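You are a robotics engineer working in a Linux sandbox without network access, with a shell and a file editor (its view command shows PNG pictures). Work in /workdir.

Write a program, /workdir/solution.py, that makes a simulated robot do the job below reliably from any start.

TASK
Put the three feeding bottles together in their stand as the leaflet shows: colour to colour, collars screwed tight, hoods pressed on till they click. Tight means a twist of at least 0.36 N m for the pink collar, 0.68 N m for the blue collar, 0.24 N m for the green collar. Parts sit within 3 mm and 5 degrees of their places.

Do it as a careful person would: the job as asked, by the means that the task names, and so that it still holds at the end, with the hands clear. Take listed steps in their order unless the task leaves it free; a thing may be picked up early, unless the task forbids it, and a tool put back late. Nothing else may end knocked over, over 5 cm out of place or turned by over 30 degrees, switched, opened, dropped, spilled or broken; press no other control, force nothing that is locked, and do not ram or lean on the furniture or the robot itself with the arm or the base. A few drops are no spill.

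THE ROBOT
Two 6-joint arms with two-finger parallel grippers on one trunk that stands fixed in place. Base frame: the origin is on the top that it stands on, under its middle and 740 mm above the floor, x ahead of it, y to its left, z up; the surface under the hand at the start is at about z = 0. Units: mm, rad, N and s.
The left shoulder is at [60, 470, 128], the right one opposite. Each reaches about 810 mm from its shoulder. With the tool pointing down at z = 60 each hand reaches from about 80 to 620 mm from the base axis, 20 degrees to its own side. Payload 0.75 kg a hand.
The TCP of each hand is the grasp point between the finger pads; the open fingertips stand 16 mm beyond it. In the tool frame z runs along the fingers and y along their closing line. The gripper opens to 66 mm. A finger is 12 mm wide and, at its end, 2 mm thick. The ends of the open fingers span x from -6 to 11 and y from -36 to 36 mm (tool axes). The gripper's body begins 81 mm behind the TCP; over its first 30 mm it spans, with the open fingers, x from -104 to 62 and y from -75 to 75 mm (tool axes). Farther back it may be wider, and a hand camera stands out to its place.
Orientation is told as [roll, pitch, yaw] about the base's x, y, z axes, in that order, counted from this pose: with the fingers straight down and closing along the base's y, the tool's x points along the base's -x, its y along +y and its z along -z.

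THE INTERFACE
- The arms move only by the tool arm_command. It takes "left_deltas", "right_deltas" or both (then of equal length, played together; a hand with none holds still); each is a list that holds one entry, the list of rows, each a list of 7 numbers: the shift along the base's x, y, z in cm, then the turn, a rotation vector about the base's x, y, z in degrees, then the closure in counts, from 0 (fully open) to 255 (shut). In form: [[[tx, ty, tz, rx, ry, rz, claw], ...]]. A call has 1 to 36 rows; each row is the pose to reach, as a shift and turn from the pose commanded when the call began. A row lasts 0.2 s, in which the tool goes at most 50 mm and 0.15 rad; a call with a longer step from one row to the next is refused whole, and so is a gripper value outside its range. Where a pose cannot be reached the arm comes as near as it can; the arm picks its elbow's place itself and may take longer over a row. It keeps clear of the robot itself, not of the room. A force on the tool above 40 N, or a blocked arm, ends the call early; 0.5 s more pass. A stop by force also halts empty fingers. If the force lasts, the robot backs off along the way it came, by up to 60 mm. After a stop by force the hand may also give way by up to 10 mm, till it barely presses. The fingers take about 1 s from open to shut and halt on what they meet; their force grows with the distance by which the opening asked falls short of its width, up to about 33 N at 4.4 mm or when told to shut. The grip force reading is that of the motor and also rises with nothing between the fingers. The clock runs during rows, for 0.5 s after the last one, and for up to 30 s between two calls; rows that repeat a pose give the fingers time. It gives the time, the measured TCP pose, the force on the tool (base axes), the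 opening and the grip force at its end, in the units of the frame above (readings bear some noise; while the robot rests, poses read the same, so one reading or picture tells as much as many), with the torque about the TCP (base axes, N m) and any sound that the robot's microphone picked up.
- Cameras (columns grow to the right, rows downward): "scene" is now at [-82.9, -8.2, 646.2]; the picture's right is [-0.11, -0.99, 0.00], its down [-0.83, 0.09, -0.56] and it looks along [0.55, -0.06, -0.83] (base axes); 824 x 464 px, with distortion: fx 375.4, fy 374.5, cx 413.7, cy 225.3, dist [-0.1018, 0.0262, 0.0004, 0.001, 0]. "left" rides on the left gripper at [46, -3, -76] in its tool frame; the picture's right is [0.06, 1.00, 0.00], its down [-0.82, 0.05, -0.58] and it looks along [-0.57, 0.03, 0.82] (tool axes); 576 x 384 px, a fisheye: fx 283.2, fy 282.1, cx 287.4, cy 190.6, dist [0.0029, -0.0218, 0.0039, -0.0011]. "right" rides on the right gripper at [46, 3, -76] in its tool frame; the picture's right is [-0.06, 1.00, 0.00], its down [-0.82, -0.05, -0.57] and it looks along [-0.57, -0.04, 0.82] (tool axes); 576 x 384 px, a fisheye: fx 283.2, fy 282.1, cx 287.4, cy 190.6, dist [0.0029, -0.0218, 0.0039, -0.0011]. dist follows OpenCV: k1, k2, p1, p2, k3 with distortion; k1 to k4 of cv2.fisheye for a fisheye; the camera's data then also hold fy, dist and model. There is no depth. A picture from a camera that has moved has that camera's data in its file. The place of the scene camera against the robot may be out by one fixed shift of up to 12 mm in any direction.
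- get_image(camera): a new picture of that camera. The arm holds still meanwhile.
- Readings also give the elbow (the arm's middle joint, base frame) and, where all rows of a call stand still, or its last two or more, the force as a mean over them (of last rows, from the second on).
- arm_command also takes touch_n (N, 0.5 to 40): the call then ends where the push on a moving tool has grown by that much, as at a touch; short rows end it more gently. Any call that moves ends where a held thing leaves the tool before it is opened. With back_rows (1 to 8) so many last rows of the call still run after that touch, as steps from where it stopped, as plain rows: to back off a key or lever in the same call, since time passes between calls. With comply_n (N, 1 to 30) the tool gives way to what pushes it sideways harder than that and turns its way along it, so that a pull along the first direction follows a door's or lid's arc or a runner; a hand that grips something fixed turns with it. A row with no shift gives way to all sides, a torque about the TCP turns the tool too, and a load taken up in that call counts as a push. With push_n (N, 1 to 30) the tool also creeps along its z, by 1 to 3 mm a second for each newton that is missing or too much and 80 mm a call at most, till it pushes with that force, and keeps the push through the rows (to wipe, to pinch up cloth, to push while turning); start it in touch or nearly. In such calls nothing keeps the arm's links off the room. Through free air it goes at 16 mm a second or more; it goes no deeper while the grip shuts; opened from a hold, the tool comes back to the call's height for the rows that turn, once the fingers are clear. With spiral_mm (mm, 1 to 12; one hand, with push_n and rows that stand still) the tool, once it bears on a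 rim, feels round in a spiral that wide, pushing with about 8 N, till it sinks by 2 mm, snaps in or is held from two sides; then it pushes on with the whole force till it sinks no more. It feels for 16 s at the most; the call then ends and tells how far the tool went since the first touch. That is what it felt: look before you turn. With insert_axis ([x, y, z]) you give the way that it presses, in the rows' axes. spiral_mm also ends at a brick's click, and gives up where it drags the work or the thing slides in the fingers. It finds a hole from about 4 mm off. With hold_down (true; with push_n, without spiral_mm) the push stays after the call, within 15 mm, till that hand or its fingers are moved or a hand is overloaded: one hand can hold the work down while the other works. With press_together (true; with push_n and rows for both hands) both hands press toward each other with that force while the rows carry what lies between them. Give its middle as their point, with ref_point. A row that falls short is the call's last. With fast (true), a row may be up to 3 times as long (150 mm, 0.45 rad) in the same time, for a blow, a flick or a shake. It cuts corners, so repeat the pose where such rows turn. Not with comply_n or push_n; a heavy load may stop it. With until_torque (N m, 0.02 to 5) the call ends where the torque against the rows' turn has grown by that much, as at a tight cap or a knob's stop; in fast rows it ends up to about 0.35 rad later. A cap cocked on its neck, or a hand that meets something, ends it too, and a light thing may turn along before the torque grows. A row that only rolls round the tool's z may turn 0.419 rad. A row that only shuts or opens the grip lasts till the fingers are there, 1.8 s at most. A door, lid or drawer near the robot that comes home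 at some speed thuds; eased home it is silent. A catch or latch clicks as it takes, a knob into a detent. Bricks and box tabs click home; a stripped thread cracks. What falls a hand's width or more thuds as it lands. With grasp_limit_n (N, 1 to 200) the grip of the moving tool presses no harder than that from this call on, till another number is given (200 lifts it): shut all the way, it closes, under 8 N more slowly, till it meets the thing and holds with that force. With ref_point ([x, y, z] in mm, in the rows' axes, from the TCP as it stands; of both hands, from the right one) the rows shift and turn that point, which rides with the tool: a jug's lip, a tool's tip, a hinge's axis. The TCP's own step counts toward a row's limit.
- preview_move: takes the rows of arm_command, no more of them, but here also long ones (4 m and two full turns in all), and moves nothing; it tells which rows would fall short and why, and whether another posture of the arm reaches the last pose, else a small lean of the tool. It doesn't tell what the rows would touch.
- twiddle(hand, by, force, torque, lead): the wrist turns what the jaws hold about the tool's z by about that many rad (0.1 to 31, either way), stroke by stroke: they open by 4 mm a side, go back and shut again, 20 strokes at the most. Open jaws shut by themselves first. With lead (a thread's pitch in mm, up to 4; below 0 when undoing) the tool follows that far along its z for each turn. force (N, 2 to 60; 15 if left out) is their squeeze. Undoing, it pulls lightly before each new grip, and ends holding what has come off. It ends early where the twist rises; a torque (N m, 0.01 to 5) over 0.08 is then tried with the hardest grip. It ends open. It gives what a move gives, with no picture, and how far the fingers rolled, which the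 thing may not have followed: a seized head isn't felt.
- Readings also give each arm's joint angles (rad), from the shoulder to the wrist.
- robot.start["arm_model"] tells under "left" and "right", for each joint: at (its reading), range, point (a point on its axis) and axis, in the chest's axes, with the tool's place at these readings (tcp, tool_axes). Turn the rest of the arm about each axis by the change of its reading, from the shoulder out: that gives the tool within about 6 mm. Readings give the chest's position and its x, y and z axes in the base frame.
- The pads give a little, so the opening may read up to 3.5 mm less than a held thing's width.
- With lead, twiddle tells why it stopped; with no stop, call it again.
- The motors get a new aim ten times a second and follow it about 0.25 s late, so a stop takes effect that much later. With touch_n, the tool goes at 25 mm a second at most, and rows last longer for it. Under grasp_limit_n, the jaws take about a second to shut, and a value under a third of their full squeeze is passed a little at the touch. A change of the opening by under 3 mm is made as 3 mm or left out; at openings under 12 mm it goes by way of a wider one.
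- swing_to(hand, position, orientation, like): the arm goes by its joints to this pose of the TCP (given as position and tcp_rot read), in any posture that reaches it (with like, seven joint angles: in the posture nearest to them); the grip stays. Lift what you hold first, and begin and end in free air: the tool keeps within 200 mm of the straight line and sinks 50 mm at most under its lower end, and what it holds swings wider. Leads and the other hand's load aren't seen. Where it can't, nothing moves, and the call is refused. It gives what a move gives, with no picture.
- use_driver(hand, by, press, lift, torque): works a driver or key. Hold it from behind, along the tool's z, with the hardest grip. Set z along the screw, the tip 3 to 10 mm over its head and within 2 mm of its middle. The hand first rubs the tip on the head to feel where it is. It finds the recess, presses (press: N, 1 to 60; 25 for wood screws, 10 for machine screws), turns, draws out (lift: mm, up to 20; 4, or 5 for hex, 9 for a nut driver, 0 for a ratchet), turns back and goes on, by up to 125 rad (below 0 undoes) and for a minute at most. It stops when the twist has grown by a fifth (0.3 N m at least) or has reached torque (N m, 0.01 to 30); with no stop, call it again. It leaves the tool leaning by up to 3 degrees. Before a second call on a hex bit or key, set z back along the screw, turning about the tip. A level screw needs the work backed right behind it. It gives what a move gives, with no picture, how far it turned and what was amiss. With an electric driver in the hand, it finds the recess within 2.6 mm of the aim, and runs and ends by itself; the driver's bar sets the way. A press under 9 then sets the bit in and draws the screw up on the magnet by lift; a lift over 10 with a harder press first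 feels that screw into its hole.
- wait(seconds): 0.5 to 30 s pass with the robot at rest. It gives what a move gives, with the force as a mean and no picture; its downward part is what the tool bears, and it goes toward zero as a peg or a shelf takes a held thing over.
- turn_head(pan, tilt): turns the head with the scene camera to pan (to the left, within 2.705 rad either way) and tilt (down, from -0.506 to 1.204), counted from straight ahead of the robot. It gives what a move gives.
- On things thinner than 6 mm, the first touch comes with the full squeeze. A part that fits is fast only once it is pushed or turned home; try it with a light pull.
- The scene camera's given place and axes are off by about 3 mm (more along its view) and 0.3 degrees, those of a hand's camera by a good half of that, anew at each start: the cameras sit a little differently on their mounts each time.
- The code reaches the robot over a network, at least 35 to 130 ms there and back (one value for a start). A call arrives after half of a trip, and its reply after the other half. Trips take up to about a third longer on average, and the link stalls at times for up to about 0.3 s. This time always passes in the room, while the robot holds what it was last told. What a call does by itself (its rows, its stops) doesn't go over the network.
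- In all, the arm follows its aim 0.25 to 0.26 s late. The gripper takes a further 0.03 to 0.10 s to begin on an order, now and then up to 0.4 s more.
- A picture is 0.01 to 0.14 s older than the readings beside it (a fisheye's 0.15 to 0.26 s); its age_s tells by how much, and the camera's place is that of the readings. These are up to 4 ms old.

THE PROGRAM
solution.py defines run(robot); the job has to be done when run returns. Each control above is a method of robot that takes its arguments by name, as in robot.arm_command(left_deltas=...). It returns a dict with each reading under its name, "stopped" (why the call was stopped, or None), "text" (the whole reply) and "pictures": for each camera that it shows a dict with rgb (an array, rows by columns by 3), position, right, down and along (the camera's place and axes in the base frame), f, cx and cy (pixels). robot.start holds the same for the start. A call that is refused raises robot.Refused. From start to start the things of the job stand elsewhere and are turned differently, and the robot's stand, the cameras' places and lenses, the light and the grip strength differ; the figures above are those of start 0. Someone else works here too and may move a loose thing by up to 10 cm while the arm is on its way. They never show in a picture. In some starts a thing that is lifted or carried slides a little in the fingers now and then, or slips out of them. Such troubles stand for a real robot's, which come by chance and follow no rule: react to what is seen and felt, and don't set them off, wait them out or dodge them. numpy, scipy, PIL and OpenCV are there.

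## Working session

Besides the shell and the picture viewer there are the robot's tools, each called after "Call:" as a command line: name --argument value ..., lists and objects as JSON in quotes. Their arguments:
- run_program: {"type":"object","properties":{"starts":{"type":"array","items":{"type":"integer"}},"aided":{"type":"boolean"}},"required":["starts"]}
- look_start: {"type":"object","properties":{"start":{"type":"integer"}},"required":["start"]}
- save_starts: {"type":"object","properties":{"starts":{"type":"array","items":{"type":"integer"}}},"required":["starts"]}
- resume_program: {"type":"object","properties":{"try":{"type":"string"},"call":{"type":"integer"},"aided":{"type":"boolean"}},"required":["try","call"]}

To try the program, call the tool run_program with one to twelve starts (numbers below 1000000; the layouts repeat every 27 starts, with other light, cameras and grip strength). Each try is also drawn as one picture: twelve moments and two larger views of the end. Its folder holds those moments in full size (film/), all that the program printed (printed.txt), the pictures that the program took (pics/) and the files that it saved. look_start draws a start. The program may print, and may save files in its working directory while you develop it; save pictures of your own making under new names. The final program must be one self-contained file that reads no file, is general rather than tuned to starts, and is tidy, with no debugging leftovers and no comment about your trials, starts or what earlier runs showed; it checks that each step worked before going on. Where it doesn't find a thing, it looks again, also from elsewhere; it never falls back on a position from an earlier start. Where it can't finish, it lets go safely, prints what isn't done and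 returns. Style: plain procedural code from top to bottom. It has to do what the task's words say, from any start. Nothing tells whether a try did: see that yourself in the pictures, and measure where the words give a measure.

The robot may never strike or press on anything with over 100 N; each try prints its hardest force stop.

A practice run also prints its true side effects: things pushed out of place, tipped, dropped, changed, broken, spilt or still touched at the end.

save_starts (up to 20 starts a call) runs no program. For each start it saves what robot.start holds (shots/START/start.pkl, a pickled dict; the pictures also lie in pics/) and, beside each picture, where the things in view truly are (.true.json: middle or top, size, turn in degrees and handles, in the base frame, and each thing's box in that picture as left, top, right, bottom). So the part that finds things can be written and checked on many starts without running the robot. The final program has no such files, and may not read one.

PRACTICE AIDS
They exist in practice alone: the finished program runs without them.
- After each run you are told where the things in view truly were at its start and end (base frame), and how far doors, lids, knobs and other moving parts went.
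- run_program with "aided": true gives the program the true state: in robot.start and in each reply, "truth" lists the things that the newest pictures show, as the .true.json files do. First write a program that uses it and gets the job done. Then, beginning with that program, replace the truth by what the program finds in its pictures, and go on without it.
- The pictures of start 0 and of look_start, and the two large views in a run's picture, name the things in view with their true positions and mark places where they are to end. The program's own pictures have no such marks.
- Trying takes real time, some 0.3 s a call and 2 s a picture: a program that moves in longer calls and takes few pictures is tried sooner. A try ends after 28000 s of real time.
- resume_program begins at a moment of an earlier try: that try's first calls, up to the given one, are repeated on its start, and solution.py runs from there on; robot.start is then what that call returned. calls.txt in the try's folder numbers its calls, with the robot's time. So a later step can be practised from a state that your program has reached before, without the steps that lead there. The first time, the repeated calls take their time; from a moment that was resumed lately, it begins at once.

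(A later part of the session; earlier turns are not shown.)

```bash
cd /workdir; ls; ls runs | tail -30; cat t6.py; cat study.py | head -60; cat solution.py | tail -150
```

```text
__pycache__
cal.pkl
cal.py
calib.pkl
camlib.py
dev.py
errfit.py
exp.py
exp1.py
kin.py
last.sh
layouts.txt
mkcal.py
pics
poses.pkl
prof.py
runs
shots
show.py
solution.py
src
st1.pkl
st2.pkl
st3.pkl
start0
study.py
t1.py
t2.py
t3.py
t4.py
t5.py
t6.py
v
vis.py
003_start0
004_start12
005_start21
006_start12
006_start20
006_start39
007_start12
008_start20
009_start12
010_start12
011_start12
012_start12
013_start12
014_start12
015_start12
016_start12
017_start0
017_start12
017_start13
017_start14
017_start15
017_start19
017_start2
017_start23
017_start26
017_start4
017_start5
017_start9
exec(open('src/p1_geom.py').read()); exec(open('src/p2_motion.py').read())
from study import leaflet
np.set_printoptions(precision=2,suppress=True,linewidth=200)
SURVEY=[(290,-470,235,0,-5),(400,-430,225,-45,0),(480,-340,215,5,10),(400,-330,200,-20,28),(320,-290,235,35,-5),(520,-290,215,110,8),(470,-215,235,140,-6),(420,-190,215,55,0),(370,-220,200,80,30)]
ORDER={'right':[0,1,2,3,4,5,6,7,8],'left':[0,4,8,7,6,5,3,2,1]}
def pose(h,i):
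    x,y,z,a,t=SURVEY[i]; s=1 if h=='right' else -1
    return inverse(ARM[h],np.array([x,y*s,z]),tool_axes(a*s,t))
if __name__=='__main__':
  for i in range(9): print(i,pose('right',i),joint_room(pose('right',i)).round(2))
  Q={h:inverse(ARM[h],np.array([316,160*(1 if h=='left' else -1),260]),FINGERS_DOWN) for h in HANDS}
  boxes=[leaflet([x,y],yaw)[0] for x,y,yaw in [(211,-150,95),(211,-150,84),(211,100,98),(211,100,85)]]
  for k in range(9):
    P={h:paced(h,[Q[h],pose(h,ORDER[h][k])]) for h in HANDS}; n=max(map(len,P.values())); B={}
    for h in HANDS: Q[h]=P[h][-1]; B[h]=arm_balls(h,resample(P[h],np.arange(n)),66)
    print(k,n,'arms',int(min(ball_gaps(B['left'][0][i],B['left'][1],B['right'][0][i],B['right'][1]) for i in range(n))),'low',[int((B[h][0][:,:31,2]-B[h][1][:31]).min()) for h in HANDS],'leaflet',[int(min((box_distances(B[h][0],b)-B[h][1]).min() for b in boxes)) for h in HANDS],[round(joint_room(P[h]).min(),2) for h in HANDS])
import sys,time; exec(open('src/p1_geom.py').read())
import json
def truth(s):
    seen={}
    for c in ['scene','left','right']:
        for t in json.load(open(f'shots/{s}/pics/000_{c}.true.json'))['things']: seen.setdefault((t['name'],tuple(t.get('centre',[0]))),t)
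    return list(seen.values())
def cyl(p,r,z0,z1): return [p[0],p[1],(z0+z1)/2,0,0,1,r,(z1-z0)/2]
def stack(p): return [cyl(p,32,8,40),cyl(p,27,18,126),cyl(p,27.5,130,159),cyl(p,14.6,140,164),cyl(p,6,140,183)]
def leaflet(c,yaw):
    A=about(2,np.radians(yaw-90)); B=A@about(1,np.radians(-30))
    return [(np.array([c[0],c[1],0])+A@[18.5,0,133],B,np.array([3,210,154]))]
def gap(h,q,op,own,oth,boxes):
    C,r=arm_balls(h,q,op)
    g=(cylinder_distances(C,oth).min(-1)-r); g=np.minimum(g,C[...,2]-8-r)
    for b in boxes: g=np.minimum(g,box_distances(C,b)-r)
    g[...,ON_FINGERS:]=np.minimum(g[...,ON_FINGERS:],cylinder_distances(C[...,ON_FINGERS:,:],own).min(-1)-r[ON_FINGERS:])
    return g.min(-1)
def study(c,yaw,boxes,k,M=3):
    d=np.array([np.cos(np.radians(yaw)),np.sin(np.radians(yaw)),0]); P=[np.array([c[0],c[1],0])+85*i*d for i in(-1,0,1)]
    own=np.array(stack(P[k])); oth=np.array(sum([stack(P[i]) for i in range(3) if i!=k],[])); best=(0,)
    for g in HANDS:
        s=OTHER[g]
        A=np.arange(-180,180,5.); T=np.arange(5,81,5.)
        t,a=combinations(T,A); R=tool_axes(a,t); q=inverse(ARM[s],P[k]+[0,0,141]-R@[3,0,8],R)
        ok=joint_room(q)>0; ok[ok]=gap(s,q[ok],63,own,oth,boxes)>M
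        if not ok.any(): continue
        SC,sr=arm_balls(s,q[ok],63)
        ah,th,zh,sp=combinations(np.arange(-180,180,6.),[50,60,70,80,88],[60,72,85,100],[0,np.pi]); R=tool_axes(ah,th)@about(2,sp)
        qh=inverse(ARM[g],P[k]+zh[:,None]*UP-R@[3,0,6],R); i=np.flatnonzero(joint_room(qh)>0)
        if not len(i): continue
        gg=gap(g,qh[i],62,own,oth,boxes); i,gg=i[gg>M],gg[gg>M]
        for j in np.random.permutation(len(i))[:40]:
            o=ok.copy(); o[ok]=ball_gaps(SC,sr,*arm_balls(g,qh[i[j]],54))>12; o=o.reshape(len(T),-1)
            run=np.zeros(len(T)); 
            for m in range(len(A)):
                run=(run+1)*o[:,m]
                if (run.max()-1)*5>best[0]: best=(int((run.max()-1)*5),'s'+s[0],int(T[run.argmax()]),'hold',int(ah[i[j]]),int(th[i[j]]),int(zh[i[j]]),int(sp[i[j]]>0),int(gg[j]))
    return best
if __name__=='__main__':
  for s in range(27):
    T=truth(s); st=[t for t in T if t['name']=='bottle stand'][0]; lf=[t for t in T if t['name']=='bottle leaflet'][0]
    print(s,[int(v) for v in st['centre'][:2]],int(st['yaw']),*[' '.join(map(str,study(st['centre'],st['yaw'],leaflet(lf['centre'],lf['yaw']),k))).ljust(36) for k in range(3)],sep='|')
import sys,os,pickle; sys.path.insert(0,'/workdir')
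from t6 import *
from dev import Rec
def run(robot):
    sys.stdout=open('out.txt','w',buffering=1)
    r=Rec(robot); wake(r); READING.update(r.turn_head(pan=0.0,tilt=0.9))
    def note(tag):
        pickle.dump(('note',dict(cmd=dict(COMMAND),sl=dict(SLIDING)),{},tag),r.f)
    for k in range(9):
        s=drive(r,{h:with_lead(h,paced(h,[joints_now(h),pose(h,ORDER[h][k])])) for h in HANDS},rest=2); note('survey')
        print(k,s,[(pose_now(h)[0]-forward(ARM[h],pose(h,ORDER[h][k]))[0]).round(1) for h in HANDS])
        if k in(0,1): r.get_image(camera='scene')
        for h in HANDS: r.get_image(camera=h)
    G=np.array([3,0,8.])
    for h,p,a,t in [('right',[520,-90,200],60,35),('right',[400,-150,190],45,15)]:
        R=tool_axes(a,t); p=np.array(p,float); TRIM[h]=np.zeros(6)
        drive(r,{h:with_lead(h,paced(h,[joints_now(h),inverse(ARM[h],p+[0,0,40]-R@G,R)]))}); note('hover')
        glide(r,h,p-R@G,R); note('down'); e=lambda p:(p-pose_now(h)[0]-pose_now(h)[1]@G).round(1)
        print('glide',e(p),[settle(r,h,G,p,within=0.4,tries=1).round(1) for i in range(3)],end=' ')
        glide(r,h,p-R@G-12*UP,R,step=8); print('then',e(p-12*UP))
    if os.getcwd().endswith('start12'):
        C=pickle.load(open('/workdir/calib.pkl','rb')); h='right'; TRIM[h]=np.zeros(6)
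        X=C[12,h][0]; ARM[h]=arm_model(h,np.concatenate([np.radians(X[0]),X[2,:3],np.radians(X[2,3:]),np.zeros(6)]))
        def tr(tag): print(tag,READING[h+'_width'],READING[h+'_force'],READING[h+'_ft_torque'],[(t['centre'],t['yaw'],t['tilt']) for t in r.get_image(camera=h)['truth'] if t['name']=='bottle stand'])
        R=tool_axes(90,15); p=np.array([437,-20,35.]); CLAW[h]=claw_for(22)
        drive(r,{h:with_lead(h,paced(h,[joints_now(h),inverse(ARM[h],p+[0,0,150]-R@G,R)]))})
        glide(r,h,p-R@G,R); print(settle(r,h,G,p)); tr('pre'); set_grip(r,h,255); tr('grip')
        glide(r,h,p-R@G+65*UP,R); tr('lift')
        R=tool_axes(5,15); p=np.array([460,-45,35.])+30*R[:,1]
        glide(r,h,p-R@G+65*UP,R,step=30); tr('turned'); glide(r,h,p-R@G,R); tr('down'); set_grip(r,h,claw_for(22)); glide(r,h,p-R@G+80*UP,R); tr('left')
```

```bash
cd /workdir; cat src/p1_geom.py; cat src/p2_motion.py
```

```text
"""Assembles three feeding bottles in their stand: bottles, teats, collars, hoods."""
import cv2
import numpy as np
from scipy.spatial.transform import Rotation

cv2.setNumThreads(1)

# ---------------------------------------------------------------- geometry

UP = np.array([0.0, 0.0, 1.0])
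FINGERS_DOWN = np.diag([-1.0, 1.0, -1.0])
HANDS = ("left", "right")
OTHER = {"left": "right", "right": "left"}


def unit(v):
    return v / (np.linalg.norm(v, axis=-1, keepdims=True) + 1e-12)


def about(axis, angle):
    """Rotation matrices about a coordinate axis, for any array of angles."""
    m = np.zeros(np.shape(angle) + (3, 3))
    i, j = (axis + 1) % 3, (axis + 2) % 3
    m[..., axis, axis] = 1
    m[..., i, i] = m[..., j, j] = np.cos(angle)
    m[..., j, i] = np.sin(angle)
    m[..., i, j] = -np.sin(angle)
    return m


def turn(vector):
    return cv2.Rodrigues(np.asarray(vector, float))[0]


def turn_vector(matrix):
    return Rotation.from_matrix(matrix).as_rotvec()


def frame_of(axis):
    """The smallest rotation that takes the vertical to this axis."""
    if axis[2] < -0.9999:
        return np.diag([1.0, -1.0, -1.0])
    k = np.array([[0, 0, axis[0]], [0, 0, axis[1]], [-axis[0], -axis[1], 0]])
    return np.eye(3) + k + k @ k / (1 + axis[2])


def lean_of(axis):
    return np.degrees(np.arccos(np.clip(axis[2], -1, 1)))


def tool_axes(heading, tilt):
    """Tool axes with the fingers leaning by tilt from straight down toward a heading (degrees)."""
    return about(2, np.radians(heading)) @ about(1, -np.radians(tilt)) @ FINGERS_DOWN


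def combinations(*values):
    return [v.ravel() for v in np.meshgrid(*values, indexing="ij")]


# ---------------------------------------------------------------- the arms

UPPER_ARM, ELBOW_OFFSET, FOREARM, WRIST_TO_TCP = 305.85, 0.19596, 300.0, 199.8
JOINT_LOW = np.array([-2.6, -1.5, 0.5, -2.6, 0.22, -2.75])
JOINT_HIGH = np.array([2.6, 1.1, 2.8, 2.6, 2.02, 2.75])


def arm_model(hand, error=np.zeros(18)):
    """An arm with errors of its joints (0:6), its foot (6:12) and its camera mount (12:18)."""
    side = 1.0 if hand == "left" else -1.0
    return {"sense": -side, "offset": error[:6], "foot": turn(error[9:12]),
            "shoulder": np.array([60.0, 470.0 * side, 128.0]) + error[6:9],
            "camera_shift": error[12:15], "camera_turn": turn(error[15:18])}


AS_READ = {hand: arm_model(hand) for hand in HANDS}
ARM = dict(AS_READ)


def forward(arm, joints):
    """TCP, tool axes, elbow and wrist for any array of joint readings."""
    q = np.moveaxis(joints + arm["offset"], -1, 0)
    waist = arm["foot"] @ about(2, arm["sense"] * q[0])
    elbow = arm["shoulder"] + (waist @ about(1, q[1] + ELBOW_OFFSET))[..., 2] * UPPER_ARM
    fore = waist @ about(1, q[1] + q[2])
    wrist = elbow + fore[..., 2] * FOREARM
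    axes = fore @ about(2, arm["sense"] * q[3]) @ about(1, q[4]) @ about(2, arm["sense"] * q[5])
    return wrist + axes[..., 2] * WRIST_TO_TCP, axes, elbow, wrist


def inverse(arm, tcp, axes):
    """Joint readings for any array of poses; out of reach, the arm is stretched toward them."""
    w = (tcp - axes[..., 2] * WRIST_TO_TCP - arm["shoulder"]) @ arm["foot"]
    d = np.clip(np.linalg.norm(w, axis=-1), 50, UPPER_ARM + FOREARM - 0.01)
    waist = np.arctan2(w[..., 1], w[..., 0])
    slope = np.arctan2(np.hypot(w[..., 0], w[..., 1]), w[..., 2])
    upper = slope - np.arccos((UPPER_ARM ** 2 + d * d - FOREARM ** 2) / (2 * UPPER_ARM * d))
    fore = slope + np.arccos((FOREARM ** 2 + d * d - UPPER_ARM ** 2) / (2 * FOREARM * d))
    m = np.swapaxes(arm["foot"] @ about(2, waist) @ about(1, fore), -1, -2) @ axes
    q = [arm["sense"] * waist, upper - ELBOW_OFFSET, fore - upper + ELBOW_OFFSET,
         arm["sense"] * np.arctan2(m[..., 1, 2], m[..., 0, 2]),
         np.arccos(np.clip(m[..., 2, 2], -1, 1)),
         arm["sense"] * np.arctan2(m[..., 2, 1], -m[..., 2, 0])]
    return np.stack(q, -1) - arm["offset"]


def joint_room(joints):
    """How far the nearest joint is from the end of the range that is used (rad)."""
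    return np.minimum(joints - JOINT_LOW, JOINT_HIGH - joints).min(-1)


def jacobian(arm, joints):
    tcp, axes, elbow, wrist = forward(arm, joints)
    pivots = np.array([arm["shoulder"]] * 2 + [elbow] + [wrist] * 3)
    steps = forward(arm, joints + 1e-5 * np.eye(6))[1] @ axes.T
    spins = np.stack([steps[:, 2, 1], steps[:, 0, 2], steps[:, 1, 0]], 1) / 1e-5
    return np.vstack([np.cross(spins, tcp - pivots).T, spins.T])


# ---------------------------------------------------------------- room to move

# Balls (x, y, z, radius) that cover the hand in tool axes; a finger's y counts from its pad.
FINGER_BALLS = np.array([
    [3.5, 0.5, 12, 4.5], [3, 2, 3, 6.5], [3, 4, -8, 8.5], [-3, 7, -21, 8.5], [10, 7, -21, 8.5],
    [-6, 11, -36, 11], [14, 11, -36, 11], [-7, 14, -53, 13], [16, 14, -53, 13], [3, 14, -68, 17]])
BODY_BALLS = np.array([
    [0, -56, -95, 23], [0, -28, -95, 23], [0, 0, -95, 23], [0, 28, -95, 23], [0, 56, -95, 23],
    [47, 0, -85, 17], [-82, 0, -105, 32], [-42, 0, -118, 24], [0, 0, -130, 36],
    [0, 0, -167, 40], [0, 0, -200, 36]])
FOREARM_BALLS = np.array([[0.87, 32], [0.73, 34], [0.59, 32], [0.45, 30], [0.31, 34], [0.17, 44], [0, 52]])
UPPER_ARM_BALLS = np.array([[0.85, 42], [0.7, 34], [0.56, 32], [0.42, 32], [0.28, 36], [0.1, 60]])
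ON_FINGERS = 2 * len(FINGER_BALLS)


def arm_balls(hand, joints, opening, load=np.zeros((0, 4))):
    """Centres and radii of the balls that cover the fingers, the hand, the links and a load."""
    arm = ARM[hand]
    finger = FINGER_BALLS + [0, opening / 2, 0, 0]
    local = np.vstack([finger, finger * [1, -1, 1, 1], load, BODY_BALLS])
    tcp, axes, elbow, wrist = forward(arm, joints)
    elbow, wrist = elbow[..., None, :], wrist[..., None, :]
    centres = [tcp[..., None, :] + local[:, :3] @ np.swapaxes(axes, -1, -2),
               elbow + FOREARM_BALLS[:, :1] * (wrist - elbow),
               arm["shoulder"] + UPPER_ARM_BALLS[:, :1] * (elbow - arm["shoulder"])]
    radii = [local[:, 3], FOREARM_BALLS[:, 1], UPPER_ARM_BALLS[:, 1]]
    return np.concatenate(centres, -2), np.concatenate(radii)


def cylinder_distances(points, cylinders):
    """Distances from points to cylinders given as rows of centre, axis, radius, half length."""
    centre, axis = cylinders[:, :3], cylinders[:, 3:6]
    flat = points.reshape(-1, 3)
    along = flat @ axis.T - np.sum(centre * axis, 1)
    square = np.sum(flat ** 2, 1)[:, None] - 2 * flat @ centre.T + np.sum(centre ** 2, 1)
    a = np.sqrt(np.maximum(square - along ** 2, 0)) - cylinders[:, 6]
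    b = np.abs(along) - cylinders[:, 7]
    d = np.where((a > 0) & (b > 0), np.sqrt(a * a + b * b), np.maximum(a, b))
    return d.reshape(points.shape[:-1] + (len(cylinders),))


def box_distances(points, box):
    centre, axes, half = box
    d = np.abs((points - centre) @ axes) - half
    return np.linalg.norm(np.maximum(d, 0), axis=-1) + np.minimum(d.max(-1), 0)


def ball_gaps(centres, radii, others, other_radii):
    """The least gap between each set of balls and one other set."""
    square = np.sum(centres ** 2, -1)[..., None] - 2 * centres @ others.T + np.sum(others ** 2, 1)
    return (np.sqrt(np.maximum(square, 0)) - radii[:, None] - other_radii).min((-1, -2))


# ---------------------------------------------------------------- moving the arms

STIFFNESS = np.array([43, 265, 227, 10.5, 37, 10.4]) * 1000     # N mm per rad
READING = {}    # the newest readings
COMMAND = {}    # per hand: the joints last commanded
CLAW = {}       # per hand: the closure last commanded
SLIDING = {}    # per hand: the way each joint last moved
TRIM = {}       # per hand: the fine correction in force


def read_pose(hand):
    axes = Rotation.from_euler("xyz", READING[hand + "_tcp_rot"]).as_matrix() @ FINGERS_DOWN
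    return np.array(READING[hand + "_position"], float), axes


def joints_at(hand, tcp, axes):
    """The joint readings, sharpened by a pose read with them."""
    q = np.delete(np.array(READING[hand + "_joint angles"], float), 2)
    p, r = forward(AS_READ[hand], q)[:2]
    weight = np.array([0.01, 0.01, 0.01, 1, 1, 1])
    j = jacobian(AS_READ[hand], q) * weight[:, None]
    miss = np.concatenate([tcp - p, turn_vector(axes @ r.T)]) * weight
    return q + np.linalg.solve(j.T @ j + np.eye(6), j.T @ miss)


def joints_now(hand):
    return joints_at(hand, *read_pose(hand))


def pose_now(hand):
    return forward(ARM[hand], joints_now(hand))[:2]


def opening_now(hand):
    return READING[hand + "_width"]


def claw_for(opening):
    return float(np.clip((66 - opening) / 0.26, 0, 255))


def joint_lag(hand, joints):
    """By how much the soft joints sag, and half the band within which friction holds them."""
    tcp, _, _, wrist = forward(AS_READ[hand], joints)
    reach = np.linalg.norm(((tcp + wrist) / 2 - AS_READ[hand]["shoulder"])[..., :2], axis=-1)
    load = ((reach - 100) / 520)[..., None]
    sag = np.array([0, 0, -0.012, 0, -0.002, 0]) + load * [0, -0.022, 0, 0, 0, 0]
    return sag, np.array([0.0045, 0, 0.006, 0.004, 0.004, 0.005]) + load * [0, 0.0143, 0, 0, 0, 0]


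def with_lead(hand, path, force=None):
    """Joint commands under which the arm follows a path, and presses with a force if given."""
    sag, band = joint_lag(hand, path)
    commands, last = path + sag + TRIM[hand], joints_now(hand)
    for i, q in enumerate(path):
        moves = np.abs(q - last) > 0.0015
        SLIDING[hand] = np.where(moves, np.sign(q - last), SLIDING[hand])
        last = np.where(moves, q, last)
        commands[i] += SLIDING[hand] * band[i]
        if force is not None:
            commands[i] += np.broadcast_to(force, (len(path), 3))[i] @ jacobian(ARM[hand], q)[:3] / STIFFNESS
    return commands


def step_sizes(hand, path, shift, swing):
    """The steps of a joint path, in units of the given shift (mm) or swing (rad) of the tool."""
    tcp, axes = forward(AS_READ[hand], path)[:2]
    cosine = (np.sum(axes[1:] * axes[:-1], (1, 2)) - 1) / 2
    return np.max([np.linalg.norm(np.diff(tcp, axis=0), axis=1) / shift,
                   np.arccos(np.clip(cosine, -1, 1)) / swing,
                   np.abs(np.diff(path, axis=0)).max(1) / (1.6 * swing)], 0)


def resample(rows, places):
    return np.stack([np.interp(places, np.arange(len(rows)), c) for c in rows.T], 1)


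def paced(hand, corners, shift=42, swing=0.13):
    """Rows along a joint path, at most this shift and swing apart and gentle at both ends."""
    fine = resample(np.array(corners), np.linspace(0, len(corners) - 1, 12 * len(corners) - 11))
    gone = np.concatenate([[0], np.cumsum(step_sizes(hand, fine, shift, swing) + 1e-9)])
    n = int(gone[-1] + 2.3)
    pace = np.minimum(1, np.minimum(0.5 * np.arange(1, n + 1), 0.36 * np.arange(n, 0, -1)))
    return resample(fine, np.interp(np.cumsum(pace) / pace.sum() * gone[-1], gone, np.arange(len(fine))))


def drive(robot, commands, rest=1, claws=None, **options):
    """Plays joint commands on one hand or both; gives the reason if they were stopped."""
    n = max(len(c) for c in commands.values()) + rest
    paths = {h: resample(np.vstack([COMMAND[h], c]), np.arange(n + 1)) for h, c in commands.items()}
    parts = np.max([step_sizes(h, p, 47, 0.142) for h, p in paths.items()], 0).astype(int) + 1
    places = np.concatenate([i + np.arange(1, k + 1) / k for i, k in enumerate(parts)])
    READING["heard"] = ""
    for chunk in np.array_split(places, (len(places) + 35) // 36):
        rows, heard = {}, READING["heard"]
        for hand, path in paths.items():
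            tcp, axes = forward(AS_READ[hand], np.vstack([COMMAND[hand], resample(path, chunk)]))[:2]
            claw = [CLAW[hand] if claws is None else claws[min(int(np.ceil(c)), len(claws)) - 1] for c in chunk]
            rows[hand + "_deltas"] = [np.column_stack([
                (tcp[1:] - tcp[0]) / 10, np.degrees(turn_vector(axes[1:] @ axes[0].T)), claw]).tolist()]
            COMMAND[hand], CLAW[hand] = resample(path, chunk[-1:])[0], claw[-1]
        READING.update(robot.arm_command(**rows, **options))
        READING["heard"] = heard + str(READING["heard"] or "")
        if READING["stopped"]:
            for hand in paths:
                COMMAND[hand] = joints_now(hand)
            return READING["stopped"]
    return None


def line_to(hand, tcp, axes, step=8):
    """The joints along a straight line from the hand's pose to the given one."""
    p, r = pose_now(hand)
    swing = turn_vector(axes @ r.T)
    n = int(max(np.linalg.norm(tcp - p) / step, np.linalg.norm(swing) / 0.05)) + 1
    t = np.arange(n + 1)[:, None] / n
    return inverse(ARM[hand], p + t * (tcp - p), Rotation.from_rotvec(t * swing).as_matrix() @ r)


def glide(robot, hand, tcp, axes, step=16, rest=1, force=None, **options):
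    """Moves the hand straight to a pose."""
    path = paced(hand, line_to(hand, tcp, axes), step)
    return drive(robot, {hand: with_lead(hand, path, force)}, rest, **options)


def settle(robot, hand, point, target, within=0.7, tries=3):
    """Brings a point that rides with the tool to a target, mainly by the light wrist joints."""
    for attempt in range(tries + 1):
        q = joints_now(hand)
        tcp, axes = forward(ARM[hand], q)[:2]
        miss = target - tcp - axes @ point
        if attempt == tries or (np.linalg.norm(miss[:2]) < within and abs(miss[2]) < 2 * within):
            return miss
        j = jacobian(ARM[hand], q)
        j = j[:3] + np.cross(j[3:].T, axes @ point).T
        freedom = np.array([0.5 if np.linalg.norm(miss[:2]) > 3 else 0, 0, 0.6, 1, 1, 0])
        j = j * freedom
        change = freedom * (j.T @ np.linalg.solve(j @ j.T + 400 * np.eye(3), np.clip(miss, -8, 8)))
        change *= np.abs(change) > 0.001
        way = np.where(change != 0, np.sign(change), SLIDING[hand])
        command = COMMAND[hand] + change + 0.85 * (way - SLIDING[hand]) * joint_lag(hand, q)[1]
        SLIDING[hand] = way
        TRIM[hand] = TRIM[hand] + change
        drive(robot, {hand: command[None]})


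def set_grip(robot, hand, claw, limit=200):
    CLAW[hand] = claw
    return drive(robot, {hand: COMMAND[hand][None]}, grasp_limit_n=limit)


def wake(robot):
    """Gives both arms a known command, a little above where they are."""
    READING.update(robot.start)
    for hand in HANDS:
        tcp = read_pose(hand)[0] + 10 * UP
        READING.update(robot.swing_to(hand=hand, position=tcp.tolist(), orientation=[0, 0, 0]))
        COMMAND[hand] = inverse(AS_READ[hand], tcp, FINGERS_DOWN)
        CLAW[hand], SLIDING[hand], TRIM[hand] = 0, np.zeros(6), np.zeros(6)
```

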